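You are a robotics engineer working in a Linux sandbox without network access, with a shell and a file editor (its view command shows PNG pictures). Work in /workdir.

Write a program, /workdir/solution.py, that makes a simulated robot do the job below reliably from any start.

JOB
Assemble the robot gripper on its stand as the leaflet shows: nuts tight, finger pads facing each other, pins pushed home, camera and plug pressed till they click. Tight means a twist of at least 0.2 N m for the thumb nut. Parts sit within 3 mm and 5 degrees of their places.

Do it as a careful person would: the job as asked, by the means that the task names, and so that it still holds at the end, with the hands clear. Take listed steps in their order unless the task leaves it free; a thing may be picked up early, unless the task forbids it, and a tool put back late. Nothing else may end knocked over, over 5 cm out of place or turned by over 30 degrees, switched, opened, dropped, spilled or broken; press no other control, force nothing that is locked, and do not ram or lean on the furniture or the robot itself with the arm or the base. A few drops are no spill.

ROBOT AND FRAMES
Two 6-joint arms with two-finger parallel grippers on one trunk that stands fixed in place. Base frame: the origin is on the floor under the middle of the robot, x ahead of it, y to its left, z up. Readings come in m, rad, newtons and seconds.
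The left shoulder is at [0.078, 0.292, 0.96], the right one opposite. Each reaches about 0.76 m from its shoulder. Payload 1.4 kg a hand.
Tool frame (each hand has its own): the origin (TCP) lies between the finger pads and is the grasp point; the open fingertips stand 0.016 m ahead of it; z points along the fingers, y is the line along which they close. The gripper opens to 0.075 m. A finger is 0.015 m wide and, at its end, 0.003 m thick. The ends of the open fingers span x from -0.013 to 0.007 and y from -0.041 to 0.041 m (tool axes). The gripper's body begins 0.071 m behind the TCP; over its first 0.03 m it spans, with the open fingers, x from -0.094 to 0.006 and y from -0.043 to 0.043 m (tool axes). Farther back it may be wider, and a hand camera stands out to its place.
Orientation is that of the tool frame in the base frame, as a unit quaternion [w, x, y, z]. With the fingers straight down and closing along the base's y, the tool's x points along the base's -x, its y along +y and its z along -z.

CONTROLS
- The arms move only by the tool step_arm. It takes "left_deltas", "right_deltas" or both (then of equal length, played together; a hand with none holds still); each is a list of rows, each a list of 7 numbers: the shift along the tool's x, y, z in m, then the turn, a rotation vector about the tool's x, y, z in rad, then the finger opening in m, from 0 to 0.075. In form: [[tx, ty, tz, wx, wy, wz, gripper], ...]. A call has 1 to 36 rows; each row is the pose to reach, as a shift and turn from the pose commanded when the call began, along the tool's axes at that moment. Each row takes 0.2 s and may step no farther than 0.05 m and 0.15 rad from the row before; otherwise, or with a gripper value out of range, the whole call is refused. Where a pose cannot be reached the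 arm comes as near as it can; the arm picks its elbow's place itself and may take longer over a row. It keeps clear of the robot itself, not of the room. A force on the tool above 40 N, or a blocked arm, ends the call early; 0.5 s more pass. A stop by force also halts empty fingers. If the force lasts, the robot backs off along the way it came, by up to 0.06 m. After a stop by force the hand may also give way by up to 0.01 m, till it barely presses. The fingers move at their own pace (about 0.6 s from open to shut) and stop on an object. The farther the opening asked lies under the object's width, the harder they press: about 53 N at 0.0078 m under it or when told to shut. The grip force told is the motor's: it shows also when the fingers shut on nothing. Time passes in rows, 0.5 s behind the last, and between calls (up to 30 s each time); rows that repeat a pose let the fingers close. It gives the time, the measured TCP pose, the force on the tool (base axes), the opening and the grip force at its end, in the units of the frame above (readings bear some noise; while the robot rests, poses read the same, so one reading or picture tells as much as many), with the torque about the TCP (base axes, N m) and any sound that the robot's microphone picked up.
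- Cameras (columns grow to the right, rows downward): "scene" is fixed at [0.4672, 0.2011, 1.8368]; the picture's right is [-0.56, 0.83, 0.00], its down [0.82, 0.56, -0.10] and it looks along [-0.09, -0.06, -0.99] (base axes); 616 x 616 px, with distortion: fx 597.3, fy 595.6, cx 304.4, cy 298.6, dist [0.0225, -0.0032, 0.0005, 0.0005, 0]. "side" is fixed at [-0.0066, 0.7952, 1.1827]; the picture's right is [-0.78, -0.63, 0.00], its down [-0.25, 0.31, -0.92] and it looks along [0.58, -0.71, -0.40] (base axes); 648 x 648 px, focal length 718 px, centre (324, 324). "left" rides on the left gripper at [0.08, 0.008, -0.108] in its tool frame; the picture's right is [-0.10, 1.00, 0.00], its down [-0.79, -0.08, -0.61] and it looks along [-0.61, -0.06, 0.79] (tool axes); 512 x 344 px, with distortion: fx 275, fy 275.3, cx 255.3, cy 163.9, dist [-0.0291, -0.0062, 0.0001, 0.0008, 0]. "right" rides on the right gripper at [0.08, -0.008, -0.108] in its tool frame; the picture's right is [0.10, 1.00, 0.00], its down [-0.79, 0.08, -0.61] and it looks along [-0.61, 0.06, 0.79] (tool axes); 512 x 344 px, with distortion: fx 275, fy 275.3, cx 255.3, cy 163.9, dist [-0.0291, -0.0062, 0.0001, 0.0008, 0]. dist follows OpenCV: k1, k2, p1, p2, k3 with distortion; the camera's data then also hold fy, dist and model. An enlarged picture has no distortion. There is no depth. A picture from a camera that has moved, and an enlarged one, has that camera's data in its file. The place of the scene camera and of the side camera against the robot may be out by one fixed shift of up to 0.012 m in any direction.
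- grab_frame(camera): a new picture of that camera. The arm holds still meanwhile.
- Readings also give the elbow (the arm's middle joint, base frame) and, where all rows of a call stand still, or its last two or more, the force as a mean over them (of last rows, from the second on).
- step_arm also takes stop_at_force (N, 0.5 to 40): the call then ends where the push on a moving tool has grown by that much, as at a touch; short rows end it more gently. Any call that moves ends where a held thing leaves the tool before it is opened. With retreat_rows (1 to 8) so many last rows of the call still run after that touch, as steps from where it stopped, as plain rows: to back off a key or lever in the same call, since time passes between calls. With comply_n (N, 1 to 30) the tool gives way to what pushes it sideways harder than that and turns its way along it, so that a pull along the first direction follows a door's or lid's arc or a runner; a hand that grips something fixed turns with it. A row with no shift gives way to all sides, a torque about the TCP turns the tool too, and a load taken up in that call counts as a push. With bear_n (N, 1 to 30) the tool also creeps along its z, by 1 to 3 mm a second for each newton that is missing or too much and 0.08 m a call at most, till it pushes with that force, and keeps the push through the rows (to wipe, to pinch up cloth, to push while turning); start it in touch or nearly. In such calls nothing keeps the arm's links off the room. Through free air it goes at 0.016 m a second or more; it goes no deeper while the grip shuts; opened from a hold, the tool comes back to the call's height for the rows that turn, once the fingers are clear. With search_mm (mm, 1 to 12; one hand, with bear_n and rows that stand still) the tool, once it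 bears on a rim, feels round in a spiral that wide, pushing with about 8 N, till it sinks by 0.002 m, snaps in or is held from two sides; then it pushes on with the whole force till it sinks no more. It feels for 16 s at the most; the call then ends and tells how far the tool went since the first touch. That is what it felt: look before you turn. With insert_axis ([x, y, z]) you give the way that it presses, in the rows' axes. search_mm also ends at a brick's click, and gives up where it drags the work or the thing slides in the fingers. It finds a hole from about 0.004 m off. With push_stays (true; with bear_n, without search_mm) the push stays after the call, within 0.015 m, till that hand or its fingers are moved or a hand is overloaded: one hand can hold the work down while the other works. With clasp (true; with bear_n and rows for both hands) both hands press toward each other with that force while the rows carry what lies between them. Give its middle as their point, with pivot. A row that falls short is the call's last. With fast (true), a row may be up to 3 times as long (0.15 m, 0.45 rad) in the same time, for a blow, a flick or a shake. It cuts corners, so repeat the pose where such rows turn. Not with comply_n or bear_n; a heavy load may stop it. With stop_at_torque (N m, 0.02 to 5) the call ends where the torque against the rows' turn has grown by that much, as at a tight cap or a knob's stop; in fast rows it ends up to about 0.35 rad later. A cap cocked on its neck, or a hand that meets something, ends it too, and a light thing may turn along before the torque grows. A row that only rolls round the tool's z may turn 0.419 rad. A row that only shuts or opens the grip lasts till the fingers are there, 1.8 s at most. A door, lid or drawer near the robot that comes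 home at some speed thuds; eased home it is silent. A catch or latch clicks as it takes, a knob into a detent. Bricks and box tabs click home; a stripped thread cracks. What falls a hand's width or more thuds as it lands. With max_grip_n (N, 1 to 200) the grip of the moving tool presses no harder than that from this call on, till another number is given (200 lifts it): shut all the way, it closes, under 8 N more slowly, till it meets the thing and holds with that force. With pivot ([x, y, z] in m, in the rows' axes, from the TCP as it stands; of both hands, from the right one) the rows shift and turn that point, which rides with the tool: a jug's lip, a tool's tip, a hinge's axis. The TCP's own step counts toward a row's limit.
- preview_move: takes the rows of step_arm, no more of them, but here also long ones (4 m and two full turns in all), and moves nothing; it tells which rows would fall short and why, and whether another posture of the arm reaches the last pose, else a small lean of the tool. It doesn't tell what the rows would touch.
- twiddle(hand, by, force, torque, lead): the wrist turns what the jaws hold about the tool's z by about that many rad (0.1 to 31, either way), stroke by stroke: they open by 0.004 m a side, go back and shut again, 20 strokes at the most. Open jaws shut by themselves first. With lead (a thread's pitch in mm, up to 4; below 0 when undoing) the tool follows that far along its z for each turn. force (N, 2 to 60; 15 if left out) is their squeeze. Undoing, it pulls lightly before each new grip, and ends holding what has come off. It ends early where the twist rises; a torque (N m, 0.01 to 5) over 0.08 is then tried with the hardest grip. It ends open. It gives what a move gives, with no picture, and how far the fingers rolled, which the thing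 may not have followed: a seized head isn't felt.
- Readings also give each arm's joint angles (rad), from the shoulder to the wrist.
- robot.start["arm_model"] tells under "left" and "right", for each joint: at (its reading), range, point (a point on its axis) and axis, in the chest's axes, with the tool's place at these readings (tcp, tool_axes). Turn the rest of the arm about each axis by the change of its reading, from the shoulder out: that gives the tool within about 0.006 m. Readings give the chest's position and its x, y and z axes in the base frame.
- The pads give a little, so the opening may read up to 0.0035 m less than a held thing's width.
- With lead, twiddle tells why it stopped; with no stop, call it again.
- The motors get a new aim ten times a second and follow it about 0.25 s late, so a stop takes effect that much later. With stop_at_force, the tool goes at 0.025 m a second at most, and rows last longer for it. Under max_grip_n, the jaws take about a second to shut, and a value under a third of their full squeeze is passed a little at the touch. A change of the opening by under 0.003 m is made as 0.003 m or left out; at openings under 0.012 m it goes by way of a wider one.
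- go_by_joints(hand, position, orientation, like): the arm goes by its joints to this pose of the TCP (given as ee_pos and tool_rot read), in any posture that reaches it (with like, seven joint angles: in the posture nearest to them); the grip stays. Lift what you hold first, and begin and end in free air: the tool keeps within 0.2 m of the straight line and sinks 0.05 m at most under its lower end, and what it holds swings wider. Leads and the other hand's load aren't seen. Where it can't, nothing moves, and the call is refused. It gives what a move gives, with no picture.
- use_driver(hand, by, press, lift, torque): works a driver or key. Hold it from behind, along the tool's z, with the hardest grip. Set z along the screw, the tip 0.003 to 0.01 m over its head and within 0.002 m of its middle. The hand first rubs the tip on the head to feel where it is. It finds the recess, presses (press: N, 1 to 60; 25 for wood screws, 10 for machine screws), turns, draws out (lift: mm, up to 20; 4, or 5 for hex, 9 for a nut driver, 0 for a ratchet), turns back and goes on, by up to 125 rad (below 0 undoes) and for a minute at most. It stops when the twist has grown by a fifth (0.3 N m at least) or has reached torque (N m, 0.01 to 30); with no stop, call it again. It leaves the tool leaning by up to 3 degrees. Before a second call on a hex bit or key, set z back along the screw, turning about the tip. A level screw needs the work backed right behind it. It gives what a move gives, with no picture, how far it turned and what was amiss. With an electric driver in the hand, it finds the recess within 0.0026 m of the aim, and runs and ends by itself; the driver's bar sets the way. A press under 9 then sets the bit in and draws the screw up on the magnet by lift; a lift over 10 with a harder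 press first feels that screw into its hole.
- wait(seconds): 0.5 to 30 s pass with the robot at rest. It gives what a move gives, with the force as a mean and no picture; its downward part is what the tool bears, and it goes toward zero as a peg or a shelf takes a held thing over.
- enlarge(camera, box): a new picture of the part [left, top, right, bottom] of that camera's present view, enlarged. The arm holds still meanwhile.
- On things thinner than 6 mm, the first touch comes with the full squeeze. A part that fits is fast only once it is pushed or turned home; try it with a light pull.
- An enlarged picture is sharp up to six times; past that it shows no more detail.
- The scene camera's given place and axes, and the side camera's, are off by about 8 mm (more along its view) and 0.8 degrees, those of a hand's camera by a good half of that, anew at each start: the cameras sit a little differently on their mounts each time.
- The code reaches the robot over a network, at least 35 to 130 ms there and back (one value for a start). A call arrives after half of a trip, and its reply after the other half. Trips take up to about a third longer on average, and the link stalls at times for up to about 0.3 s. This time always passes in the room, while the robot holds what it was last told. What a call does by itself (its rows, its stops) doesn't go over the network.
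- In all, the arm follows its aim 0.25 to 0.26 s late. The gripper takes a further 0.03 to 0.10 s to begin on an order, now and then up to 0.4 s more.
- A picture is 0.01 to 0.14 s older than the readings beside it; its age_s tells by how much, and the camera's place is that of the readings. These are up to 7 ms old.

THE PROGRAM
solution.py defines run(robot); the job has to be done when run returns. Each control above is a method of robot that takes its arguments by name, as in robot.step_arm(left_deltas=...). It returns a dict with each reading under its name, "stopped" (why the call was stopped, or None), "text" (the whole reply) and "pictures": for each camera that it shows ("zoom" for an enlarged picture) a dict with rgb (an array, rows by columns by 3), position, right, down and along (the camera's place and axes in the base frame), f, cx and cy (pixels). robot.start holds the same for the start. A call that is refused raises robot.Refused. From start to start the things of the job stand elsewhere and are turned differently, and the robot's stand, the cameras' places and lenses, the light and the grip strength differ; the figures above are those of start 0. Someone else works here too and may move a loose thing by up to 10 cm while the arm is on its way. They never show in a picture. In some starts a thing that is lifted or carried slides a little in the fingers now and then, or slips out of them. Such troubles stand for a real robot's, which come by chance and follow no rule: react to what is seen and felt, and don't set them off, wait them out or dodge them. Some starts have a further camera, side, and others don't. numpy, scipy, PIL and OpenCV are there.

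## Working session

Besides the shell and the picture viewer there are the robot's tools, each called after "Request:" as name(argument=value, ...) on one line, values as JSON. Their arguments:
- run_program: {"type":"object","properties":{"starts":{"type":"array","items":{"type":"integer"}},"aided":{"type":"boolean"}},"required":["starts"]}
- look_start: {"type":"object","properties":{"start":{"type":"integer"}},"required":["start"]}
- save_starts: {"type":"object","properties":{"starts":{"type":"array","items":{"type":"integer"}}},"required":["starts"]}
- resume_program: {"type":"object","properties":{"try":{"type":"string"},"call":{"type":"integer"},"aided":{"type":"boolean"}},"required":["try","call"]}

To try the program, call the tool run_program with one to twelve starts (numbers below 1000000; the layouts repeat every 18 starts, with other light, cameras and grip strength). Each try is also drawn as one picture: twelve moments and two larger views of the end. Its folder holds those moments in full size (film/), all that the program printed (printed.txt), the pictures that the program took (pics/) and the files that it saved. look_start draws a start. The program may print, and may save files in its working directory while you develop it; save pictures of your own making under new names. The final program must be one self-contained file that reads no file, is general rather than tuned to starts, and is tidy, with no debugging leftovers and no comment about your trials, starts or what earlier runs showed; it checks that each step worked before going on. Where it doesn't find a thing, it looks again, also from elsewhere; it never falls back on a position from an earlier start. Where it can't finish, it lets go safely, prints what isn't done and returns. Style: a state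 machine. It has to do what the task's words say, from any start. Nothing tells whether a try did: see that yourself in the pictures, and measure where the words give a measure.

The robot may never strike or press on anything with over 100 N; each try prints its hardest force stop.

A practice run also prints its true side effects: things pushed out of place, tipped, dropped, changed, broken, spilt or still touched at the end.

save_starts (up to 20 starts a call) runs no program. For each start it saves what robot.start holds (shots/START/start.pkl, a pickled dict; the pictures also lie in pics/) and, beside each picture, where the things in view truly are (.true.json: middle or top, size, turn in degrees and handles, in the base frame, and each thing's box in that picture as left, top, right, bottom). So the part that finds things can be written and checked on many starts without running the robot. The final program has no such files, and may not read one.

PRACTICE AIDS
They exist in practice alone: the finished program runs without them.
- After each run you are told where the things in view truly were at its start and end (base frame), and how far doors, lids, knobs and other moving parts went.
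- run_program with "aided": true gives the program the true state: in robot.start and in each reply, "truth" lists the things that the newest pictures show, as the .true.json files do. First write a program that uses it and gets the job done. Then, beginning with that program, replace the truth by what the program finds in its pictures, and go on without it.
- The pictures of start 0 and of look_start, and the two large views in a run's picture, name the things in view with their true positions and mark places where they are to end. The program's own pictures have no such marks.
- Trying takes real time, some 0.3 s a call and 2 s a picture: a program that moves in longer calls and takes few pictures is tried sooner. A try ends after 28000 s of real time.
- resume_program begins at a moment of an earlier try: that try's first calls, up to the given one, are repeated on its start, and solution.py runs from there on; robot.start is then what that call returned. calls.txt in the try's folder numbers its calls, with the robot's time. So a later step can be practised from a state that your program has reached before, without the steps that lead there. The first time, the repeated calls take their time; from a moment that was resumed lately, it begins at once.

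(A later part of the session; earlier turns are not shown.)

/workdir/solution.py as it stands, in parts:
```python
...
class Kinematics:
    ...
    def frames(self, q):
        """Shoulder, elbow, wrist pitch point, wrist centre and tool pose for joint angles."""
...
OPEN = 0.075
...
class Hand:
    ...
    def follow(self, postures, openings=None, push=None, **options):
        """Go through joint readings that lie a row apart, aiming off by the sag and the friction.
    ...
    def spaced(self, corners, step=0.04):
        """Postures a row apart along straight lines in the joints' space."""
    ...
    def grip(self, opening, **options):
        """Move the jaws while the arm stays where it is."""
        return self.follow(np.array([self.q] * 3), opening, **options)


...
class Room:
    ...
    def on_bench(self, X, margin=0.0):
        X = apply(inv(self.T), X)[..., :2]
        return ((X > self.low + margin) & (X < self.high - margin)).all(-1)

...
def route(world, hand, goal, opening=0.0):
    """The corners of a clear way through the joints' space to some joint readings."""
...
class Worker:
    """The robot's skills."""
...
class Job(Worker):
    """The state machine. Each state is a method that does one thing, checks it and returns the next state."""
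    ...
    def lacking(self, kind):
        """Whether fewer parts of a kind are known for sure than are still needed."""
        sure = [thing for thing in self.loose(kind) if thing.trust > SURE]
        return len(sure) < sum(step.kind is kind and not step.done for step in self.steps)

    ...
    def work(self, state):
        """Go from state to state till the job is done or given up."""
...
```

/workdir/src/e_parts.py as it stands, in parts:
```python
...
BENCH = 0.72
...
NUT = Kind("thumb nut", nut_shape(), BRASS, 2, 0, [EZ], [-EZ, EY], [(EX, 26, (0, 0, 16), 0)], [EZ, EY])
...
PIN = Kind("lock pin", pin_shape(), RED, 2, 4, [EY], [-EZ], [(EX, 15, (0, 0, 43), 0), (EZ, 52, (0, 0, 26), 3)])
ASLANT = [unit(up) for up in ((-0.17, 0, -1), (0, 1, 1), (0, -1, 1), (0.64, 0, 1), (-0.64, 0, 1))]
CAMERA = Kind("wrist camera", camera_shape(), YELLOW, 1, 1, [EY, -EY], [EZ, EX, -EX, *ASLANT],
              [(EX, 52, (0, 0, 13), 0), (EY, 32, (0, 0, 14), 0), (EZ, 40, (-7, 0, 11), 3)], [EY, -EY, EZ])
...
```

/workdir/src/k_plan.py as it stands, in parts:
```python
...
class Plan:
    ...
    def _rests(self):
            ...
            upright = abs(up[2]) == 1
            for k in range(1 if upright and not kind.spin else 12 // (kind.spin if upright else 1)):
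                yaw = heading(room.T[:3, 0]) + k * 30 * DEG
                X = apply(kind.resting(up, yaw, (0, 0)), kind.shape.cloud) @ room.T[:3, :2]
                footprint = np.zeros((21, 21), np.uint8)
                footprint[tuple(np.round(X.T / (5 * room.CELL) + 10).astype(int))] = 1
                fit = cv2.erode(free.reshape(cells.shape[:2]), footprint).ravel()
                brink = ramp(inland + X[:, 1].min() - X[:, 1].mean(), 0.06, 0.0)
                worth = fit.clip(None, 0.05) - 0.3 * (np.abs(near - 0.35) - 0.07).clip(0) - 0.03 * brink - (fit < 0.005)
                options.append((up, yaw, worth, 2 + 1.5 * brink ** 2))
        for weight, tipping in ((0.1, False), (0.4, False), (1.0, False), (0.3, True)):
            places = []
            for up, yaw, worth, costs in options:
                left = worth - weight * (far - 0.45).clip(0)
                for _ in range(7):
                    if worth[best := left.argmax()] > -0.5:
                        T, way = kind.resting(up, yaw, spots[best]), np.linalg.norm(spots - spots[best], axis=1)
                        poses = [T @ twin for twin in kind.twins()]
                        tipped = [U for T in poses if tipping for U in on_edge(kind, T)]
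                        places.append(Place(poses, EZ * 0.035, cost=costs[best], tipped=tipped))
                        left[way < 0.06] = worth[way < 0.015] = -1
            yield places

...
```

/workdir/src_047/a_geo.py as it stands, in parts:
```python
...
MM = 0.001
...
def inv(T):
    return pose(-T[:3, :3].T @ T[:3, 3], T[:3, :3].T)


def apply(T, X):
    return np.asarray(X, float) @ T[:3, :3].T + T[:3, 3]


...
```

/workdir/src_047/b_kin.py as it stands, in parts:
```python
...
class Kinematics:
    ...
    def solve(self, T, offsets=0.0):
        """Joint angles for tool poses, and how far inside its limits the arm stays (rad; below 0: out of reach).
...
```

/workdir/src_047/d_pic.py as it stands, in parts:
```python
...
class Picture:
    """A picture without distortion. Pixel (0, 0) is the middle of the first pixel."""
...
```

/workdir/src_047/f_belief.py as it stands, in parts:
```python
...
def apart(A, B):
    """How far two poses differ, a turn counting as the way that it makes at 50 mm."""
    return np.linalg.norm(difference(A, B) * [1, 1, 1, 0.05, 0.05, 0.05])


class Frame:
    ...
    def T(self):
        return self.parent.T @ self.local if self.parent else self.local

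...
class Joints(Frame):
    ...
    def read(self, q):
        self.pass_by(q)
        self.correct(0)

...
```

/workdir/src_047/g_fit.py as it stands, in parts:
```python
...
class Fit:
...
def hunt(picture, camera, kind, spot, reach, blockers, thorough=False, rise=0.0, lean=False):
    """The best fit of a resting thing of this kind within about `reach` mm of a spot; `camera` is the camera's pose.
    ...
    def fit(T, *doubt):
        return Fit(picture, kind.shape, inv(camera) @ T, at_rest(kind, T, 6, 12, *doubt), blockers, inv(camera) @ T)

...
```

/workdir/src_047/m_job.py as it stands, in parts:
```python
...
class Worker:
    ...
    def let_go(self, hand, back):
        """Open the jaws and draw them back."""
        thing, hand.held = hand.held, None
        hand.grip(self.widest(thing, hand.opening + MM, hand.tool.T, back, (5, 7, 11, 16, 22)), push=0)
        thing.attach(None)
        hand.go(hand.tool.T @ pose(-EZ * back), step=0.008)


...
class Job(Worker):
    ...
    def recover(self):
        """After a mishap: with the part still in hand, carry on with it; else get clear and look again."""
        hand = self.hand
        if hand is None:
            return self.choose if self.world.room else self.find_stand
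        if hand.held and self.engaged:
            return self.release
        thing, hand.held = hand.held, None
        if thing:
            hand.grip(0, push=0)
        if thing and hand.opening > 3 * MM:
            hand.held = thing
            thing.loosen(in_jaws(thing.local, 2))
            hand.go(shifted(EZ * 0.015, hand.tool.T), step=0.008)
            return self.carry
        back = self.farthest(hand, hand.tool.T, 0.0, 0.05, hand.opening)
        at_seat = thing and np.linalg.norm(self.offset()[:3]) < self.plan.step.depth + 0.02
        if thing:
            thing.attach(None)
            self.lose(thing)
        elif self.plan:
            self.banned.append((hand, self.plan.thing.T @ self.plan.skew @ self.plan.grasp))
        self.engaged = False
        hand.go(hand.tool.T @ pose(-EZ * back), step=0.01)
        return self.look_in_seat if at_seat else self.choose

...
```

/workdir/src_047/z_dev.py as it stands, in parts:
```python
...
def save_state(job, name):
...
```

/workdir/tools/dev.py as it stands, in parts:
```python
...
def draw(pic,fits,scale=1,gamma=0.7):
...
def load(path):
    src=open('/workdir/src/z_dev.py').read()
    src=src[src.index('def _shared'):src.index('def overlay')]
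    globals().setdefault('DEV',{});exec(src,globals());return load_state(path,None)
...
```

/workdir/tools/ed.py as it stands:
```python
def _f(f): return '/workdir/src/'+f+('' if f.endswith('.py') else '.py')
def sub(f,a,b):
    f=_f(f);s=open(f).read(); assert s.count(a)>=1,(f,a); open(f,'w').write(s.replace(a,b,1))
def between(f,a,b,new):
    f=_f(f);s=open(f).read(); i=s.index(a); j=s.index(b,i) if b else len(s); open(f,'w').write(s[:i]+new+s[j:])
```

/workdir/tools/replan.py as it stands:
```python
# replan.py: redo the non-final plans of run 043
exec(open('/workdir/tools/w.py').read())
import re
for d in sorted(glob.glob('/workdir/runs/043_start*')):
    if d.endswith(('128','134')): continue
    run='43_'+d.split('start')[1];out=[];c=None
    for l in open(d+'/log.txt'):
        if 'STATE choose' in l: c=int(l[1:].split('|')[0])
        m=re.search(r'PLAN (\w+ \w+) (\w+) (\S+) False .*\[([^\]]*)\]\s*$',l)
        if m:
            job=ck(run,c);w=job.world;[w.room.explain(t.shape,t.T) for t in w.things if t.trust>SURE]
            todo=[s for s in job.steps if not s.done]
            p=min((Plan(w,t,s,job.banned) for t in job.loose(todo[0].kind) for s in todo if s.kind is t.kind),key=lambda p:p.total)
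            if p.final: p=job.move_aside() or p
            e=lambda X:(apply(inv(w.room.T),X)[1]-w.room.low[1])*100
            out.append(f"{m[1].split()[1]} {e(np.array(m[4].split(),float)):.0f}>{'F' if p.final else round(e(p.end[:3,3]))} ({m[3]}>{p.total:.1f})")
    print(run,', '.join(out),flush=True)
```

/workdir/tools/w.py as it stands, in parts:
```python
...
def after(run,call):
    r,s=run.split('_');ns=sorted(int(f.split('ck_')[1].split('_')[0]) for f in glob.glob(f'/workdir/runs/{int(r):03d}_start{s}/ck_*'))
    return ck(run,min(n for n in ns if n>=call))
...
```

```bash
cd /workdir; export OMP_NUM_THREADS=1; cat > /tmp/e.py <<'E'
exec(open('/workdir/tools/ed.py').read())
sub('k_plan','''                worth = fit.clip(None, 0.05) - 0.3 * (np.abs(near - 0.35) - 0.07).clip(0) - 0.03 * brink - (fit < 0.005)
                options.append((up, yaw, worth, 2 + 1.5 * brink ** 2))
''','''                worth = fit.clip(None, 0.05) - 0.3 * (np.abs(near - 0.35) - 0.07).clip(0) - (fit < 0.005)
                options.append((up, yaw, worth, brink))
''')
sub('k_plan','for up, yaw, worth, costs in options:','for up, yaw, worth, brink in options:')
sub('k_plan','''                for _ in range(7):
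                    if worth[best := left.argmax()] > -0.5:
''','''                for caution in (0.03, 0) * 4:
                    if worth[best := (left - caution * brink).argmax()] > -0.5:
''')
sub('k_plan','cost=costs[best], tipped','cost=2 + 1.5 * brink[best] ** 2, tipped')
sub('k_plan','left[way < 0.06] = worth[way < 0.015] = -1','left[way < 0.05] = worth[way < 0.015] = -1')
sub('m_job','''        if thing and hand.opening > 3 * MM:
            hand.held = thing
''','''        if thing and hand.opening > 3 * MM:
            hand.held = thing
            if apart(thing.T, self.taken_from) < 8 * MM:
                self.plan.step.tries += 4
                self.let_go(hand, 0.0)
                return self.back_off
''')
sub('m_job','''        """After a mishap: with the part still in hand, carry on with it; else get clear and look again."""''','''        """After a mishap: carry on with a part that is still in hand, unless it won't lift; else look for it again."""''')
E
python3 /tmp/e.py; grep -rn -A4 'def apart' src; time timeout 575 python3 tools/replan.py
```

```text
src/f_belief.py:16:def apart(A, B):
src/f_belief.py-17-    """How far two poses differ, a turn counting as the way that it makes at 50 mm."""
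src/f_belief.py-18-    return np.linalg.norm(difference(A, B) * [1, 1, 1, 0.05, 0.05, 0.05])
src/f_belief.py-19-
src/f_belief.py-20-
43_110 camera 5>10 (18.8>20.5), camera 4>4 (6.6>8.1), plug 2>7 (23.4>23.6), plug 2>7 (13.1>13.3)
43_111 finger 9>8 (16.4>16.5), camera 4>4 (6.3>8.0)
43_113 nut 2>4 (6.5>7.2), pin 5>19 (9.2>9.2), camera 5>F (14.5>1.6), bracket 9>7 (8.1>8.5), camera 4>4 (6.3>7.9), plug 2>15 (13.2>13.2)
43_114 finger 2>6 (4.6>5.5), body 11>13 (6.9>6.7), camera 4>10 (10.1>10.1), camera 10>9 (6.0>6.0), camera 5>9 (10.0>10.0), camera 11>9 (6.0>6.0), plug 2>8 (15.0>15.2)
43_116 camera 5>15 (11.3>13.2), finger 8>13 (6.4>6.3), camera 10>9 (6.2>6.2), plug 3>13 (9.2>9.2)
43_117 plate 3>3 (8.0>10.2), nut 2>28 (20.8>19.8), finger 29>28 (4.1>4.1), camera 4>4 (13.9>15.5), camera 15>15 (5.6>5.6), plug 8>7 (10.5>10.5)
43_118 pin 7>11 (11.6>11.6), camera 12>11 (13.7>13.8), camera 5>9 (6.1>6.2)
43_119 finger 3>7 (15.9>16.0), finger 3>7 (15.9>15.9), camera 5>10 (15.8>17.9), camera 4>4 (6.4>8.8), plug 1>10 (17.0>17.0)
43_123 nut 2>12 (6.5>6.5), finger 8>7 (4.2>4.2), pin 13>11 (7.9>7.9), camera 11>10 (13.7>13.8), camera 4>9 (6.1>6.2), plug 11>8 (9.3>9.3)
43_125 plate 3>3 (8.0>10.1), nut 29>29 (18.2>17.7), pin 29>29 (7.8>7.8), nut 3>2 (15.2>18.5), camera 4>18 (9.8>9.9), camera 4>17 (5.7>6.1), plug 12>16 (10.1>10.2)
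real	3m48.834s
user	3m48.073s
sys	0m0.501s
```

```bash
cd /workdir; export OMP_NUM_THREADS=1; cat > /tmp/e.py <<'E'
exec(open('/workdir/tools/ed.py').read())
sub('m_job','if apart(thing.T, self.taken_from) < 8 * MM:','if np.linalg.norm(thing.middle - apply(self.taken_from, thing.kind.middle)) < 0.012:')
E
python3 /tmp/e.py; cat > /tmp/a.py <<'E'
exec(open('/workdir/tools/w.py').read())
from PIL import Image
def pic(f):
    j=json.load(open(f[:-3]+'json'));j['rgb']=np.array(Image.open(f).convert('RGB'));return Picture(j)
def picture_at(run,call):
    L=[l.split() for l in open(f'/workdir/runs/{run}/calls.txt')]
    n=sum(1 for l in L if l[0].isdigit() and int(l[0])<=call and l[3] in('enlarge','grab_frame'))
    return pic(glob.glob(f'/workdir/runs/{run}/pics/{n:03d}_*.png')[0])
ims=[]
for run,calls,spot in (('047_start161',(2329,2504,2516,2382),(0.424,-0.01,0.739)),('047_start151',(251,287,292,330),(0.634,0.066,0.743))):
    job=after('47_'+run[-3:],calls[0]);w=job.world
    for c in calls:
        p=picture_at(run,c);p.table=list(w.eyes.values())[0].table
        h=min(w.hands,key=lambda h:-h.kinematics.solve(p.told@inv(h.mount))[1]) if c not in (2504,2516) else w.hands[1]
        h=w.hands[c in (2504,2516)];h.read(p.told@inv(h.mount));p.table=w.eyes[h].table
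        t=time.time();f=hunt(p,h.camera.T,CAMERA,np.array(spot),20,[],True,0,True)
        print(run,c,round(f.merit,2),(h.camera.T@f.M)[2,:3].round(2),round(time.time()-t,1));ims.append(draw(p,[f],0.7))
cv2.imwrite('/workdir/v/a.png',np.vstack([np.hstack(ims[:4]),np.hstack(ims[4:])])[...,::-1])
E
python3 /tmp/a.py
```

```text
Traceback (most recent call last):
  File "/tmp/a.py", line 13, in <module>
    p=picture_at(run,c);p.table=list(w.eyes.values())[0].table
  File "/tmp/a.py", line 8, in picture_at
    return pic(glob.glob(f'/workdir/runs/{run}/pics/{n:03d}_*.png')[0])
               ~~~~~~~~~~~~~~~~~~~~~~~~~~~~~~~~~~~~~~~~~~~~~~~~~~~~^^^
IndexError: list index out of range
```

View /workdir/v/a.png

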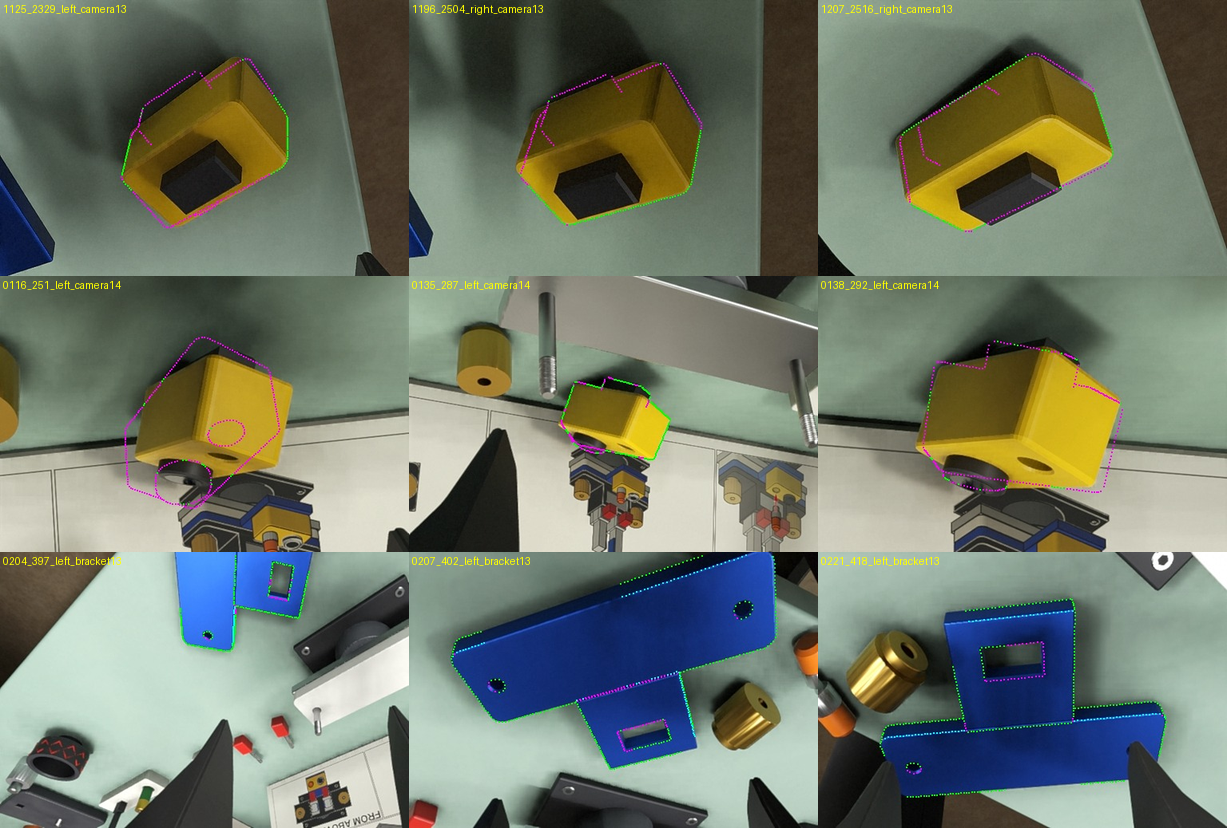

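```bash
cd /workdir; export OMP_NUM_THREADS=1; ls runs/047_start161/pics | sed 's/_.*//' | sort -n | uniq | wc -l; ls runs/047_start161/pics | sort -n | tail -2; awk '{print $4}' runs/047_start161/calls.txt | sort | uniq -c;  ls runs/047_start151/pics | sort -n | grep -v json | grep -v zoom | head -12 | tr '\n' ' '; grep grab runs/047_start151/calls.txt | head -10 | tr '\n' ' '; grep -n "def \|pics" tools/*.py | grep pics | head
```

```text
2179
3161_zoom.json
3161_zoom.png
   1994 enlarge
     17 go_by_joints
    184 grab_frame
    909 step_arm
000_left.png 000_right.png 000_scene.png 000_side.png 004_scene.png 116_left.png 133_left.png 146_left.png 159_right.png 174_right.png 186_right.png 213_left.png 3 7.9 s grab_frame 110 37.1 s grab_frame 126 41.9 s grab_frame 138 47.2 s grab_frame 149 58.5 s grab_frame 164 63.3 s grab_frame 175 68.5 s grab_frame 199 107.9 s grab_frame 240 135.8 s grab_frame 249 142.9 s grab_frame tools/ba.py:28:def fit_cam(pics,Tc,S,objs,spreads=(6,4,2.5,1.5),extra=()):
tools/ba.py:31:        ss=[(k,s) for p in pics for k,s in sights(p,Tc,S,objs,extra=extra)]
tools/ba.py:41:    # views: list of dict(pics,T,extra)
tools/ba.py:49:            for p in v['pics']:
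tools/ba5.py:14:    full=Picture(Z[i0][3],Z[i0][0]);views.append(dict(pics=[Picture(z[3],z[0],full.table) for z in Z[i0+1:i1]],full=full,T=full.told,name=Z[i0][0]))
tools/ba5.py:16:    full=Picture(Z[i][3],Z[i][0]);views.append(dict(pics=[full,Picture(Z[i+1][3],Z[i][0],full.table)],full=full,T=full.told,name=Z[i][0],r=Z[i][4]))
tools/ba5.py:19:    pic=v['pics'][k]
tools/cal2.py:22:    full=Picture(Z1[i0][3],Z1[i0][0]);views.append(dict(pics=[Picture(z[3],z[0],full.table) for z in Z1[i0+1:i1]],full=full,T=V[k][1],name=Z1[i0][0]))
tools/cal2.py:31:    v=dict(pics=[full,Picture(zb[3],h,full.table)],full=full,name=h,r=za[4],extra=ex)
tools/cal2.py:42:ims=[draw(p,[(s,inv(v['T'])@objs[k][1]) for k,s in v['ss'] if s.picture is p],2) for v in (views[16],views[60]) for p in v['pics']]
```

```bash
cd /workdir; export OMP_NUM_THREADS=1; python3 - <<'E'
s=open('/tmp/a.py').read()
a=s.index('def picture_at');b=s.index('ims=[]')
fn='''def picture_at(run,call):
    L=[l.split() for l in open(f'/workdir/runs/{run}/calls.txt')]
    n=sum(1 for l in L if l[0].isdigit() and int(l[0])<=call and l[3] in('enlarge','grab_frame'))
    fs=sorted((f for f in glob.glob(f'/workdir/runs/{run}/pics/*.png') if '/000_' not in f),key=lambda f:int(f.split('/')[-1].split('_')[0]))
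    return pic(fs[n-1])
'''
open('/tmp/a.py','w').write(s[:a]+fn+s[b:])
open('/workdir/tools/w.py','a').write('''def pic(f):
    from PIL import Image
    j=json.load(open(f[:-3]+'json'));j['rgb']=np.array(Image.open(f).convert('RGB'));return Picture(j)
'''+fn)
E
python3 /tmp/a.py
```

```text
047_start161 2329 0.7 [-0.17 -0.01 -0.99] 0.4
047_start161 2504 0.68 [-0.17 -0.01 -0.99] 0.4
047_start161 2516 0.65 [-0.17 -0.   -0.99] 0.4
047_start161 2382 0.71 [-0.17 -0.01 -0.99] 0.4
047_start151 251 0.65 [ 0.52 -0.01  0.86] 0.4
047_start151 287 0.61 [ 0.52 -0.01  0.85] 0.4
047_start151 292 0.58 [ 0.52 -0.01  0.86] 0.6
047_start151 330 0.65 [ 0.52 -0.01  0.86] 0.4
```

View /workdir/v/a.png

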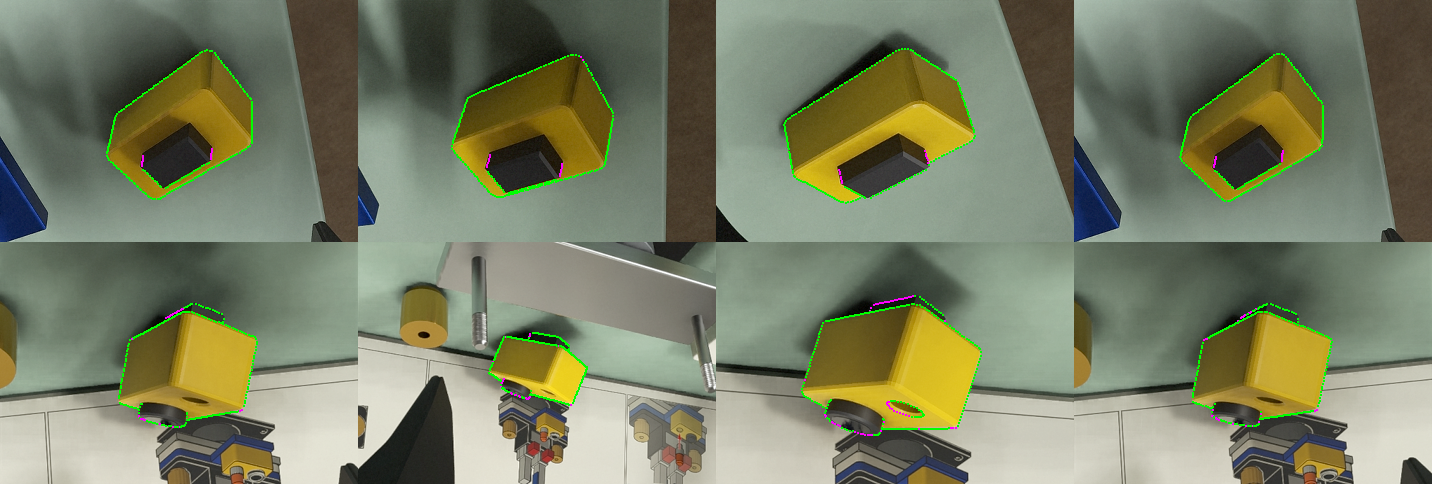

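```bash
cd /workdir; export OMP_NUM_THREADS=1; sed -i 's/(0.64, 0, 1), (-0.64, 0, 1)/(0.61, 0, 1), (-0.61, 0, 1)/' src/e_parts.py; cat > tools/exp_drop.py <<'E'
import random
rnd=random.Random(int(abs(robot.start['left_ee_pos'][0])*1e5))
seen={}
def travel(s,hand,q,opening=None,_t=Worker.travel):
    t=hand.held
    if t and hand is s.hand and sum(seen.values())<4 and not seen.get(t.kind) and rnd.random()<(0.15 if t.kind.radius>0.06 else 0.6 if t.kind in (NUT,CAMERA) else 0.35):
        rows=hand.spaced(route(s.world,hand,q,0))
        P=apply(hand.base.T,np.array([apply(T@t.local,t.kind.middle) for T in hand.kinematics.frames(rows)[-1]]))
        ok=np.flatnonzero((P[:,2]<BENCH+0.13)&s.world.room.on_bench(P,0.06))
        if len(ok):
            seen[t.kind]=1
            k=rnd.choice(list(ok))+1
            hand.follow(rows[:k])
            log('DROP',t.kind.name,'row',k,'of',len(rows),'at',t.middle)
            hand.follow(np.array([hand.q]*2),min(hand.opening+0.008,OPEN),push=0)
            hand.follow(np.array([hand.q]*2),push=0)
            hand.grip(0,push=0)
    return _t(s,hand,q,opening)
Worker.travel=travel
job=Job(robot)
def until(j,s):
    todo=[x for x in j.steps if not x.done]
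    return j.mishaps>16 or time.time()-DEV['t0']>5100 or bool(todo) and todo[0].kind in j.sought and j.lacking(todo[0].kind) and todo[0].tries>5
DEV['until']=until
job.work(job.find_stand)
save_state(job,'end')
E
cp tools/exp_drop.py exp.py; tools/build.sh; python3 -c "
import ast;ast.parse(open('/workdir/solution.py').read())"; df -h /workdir | tail -1
```

```text
2981 solution.py
/dev/vda        252G   59G   23G  73% /
```

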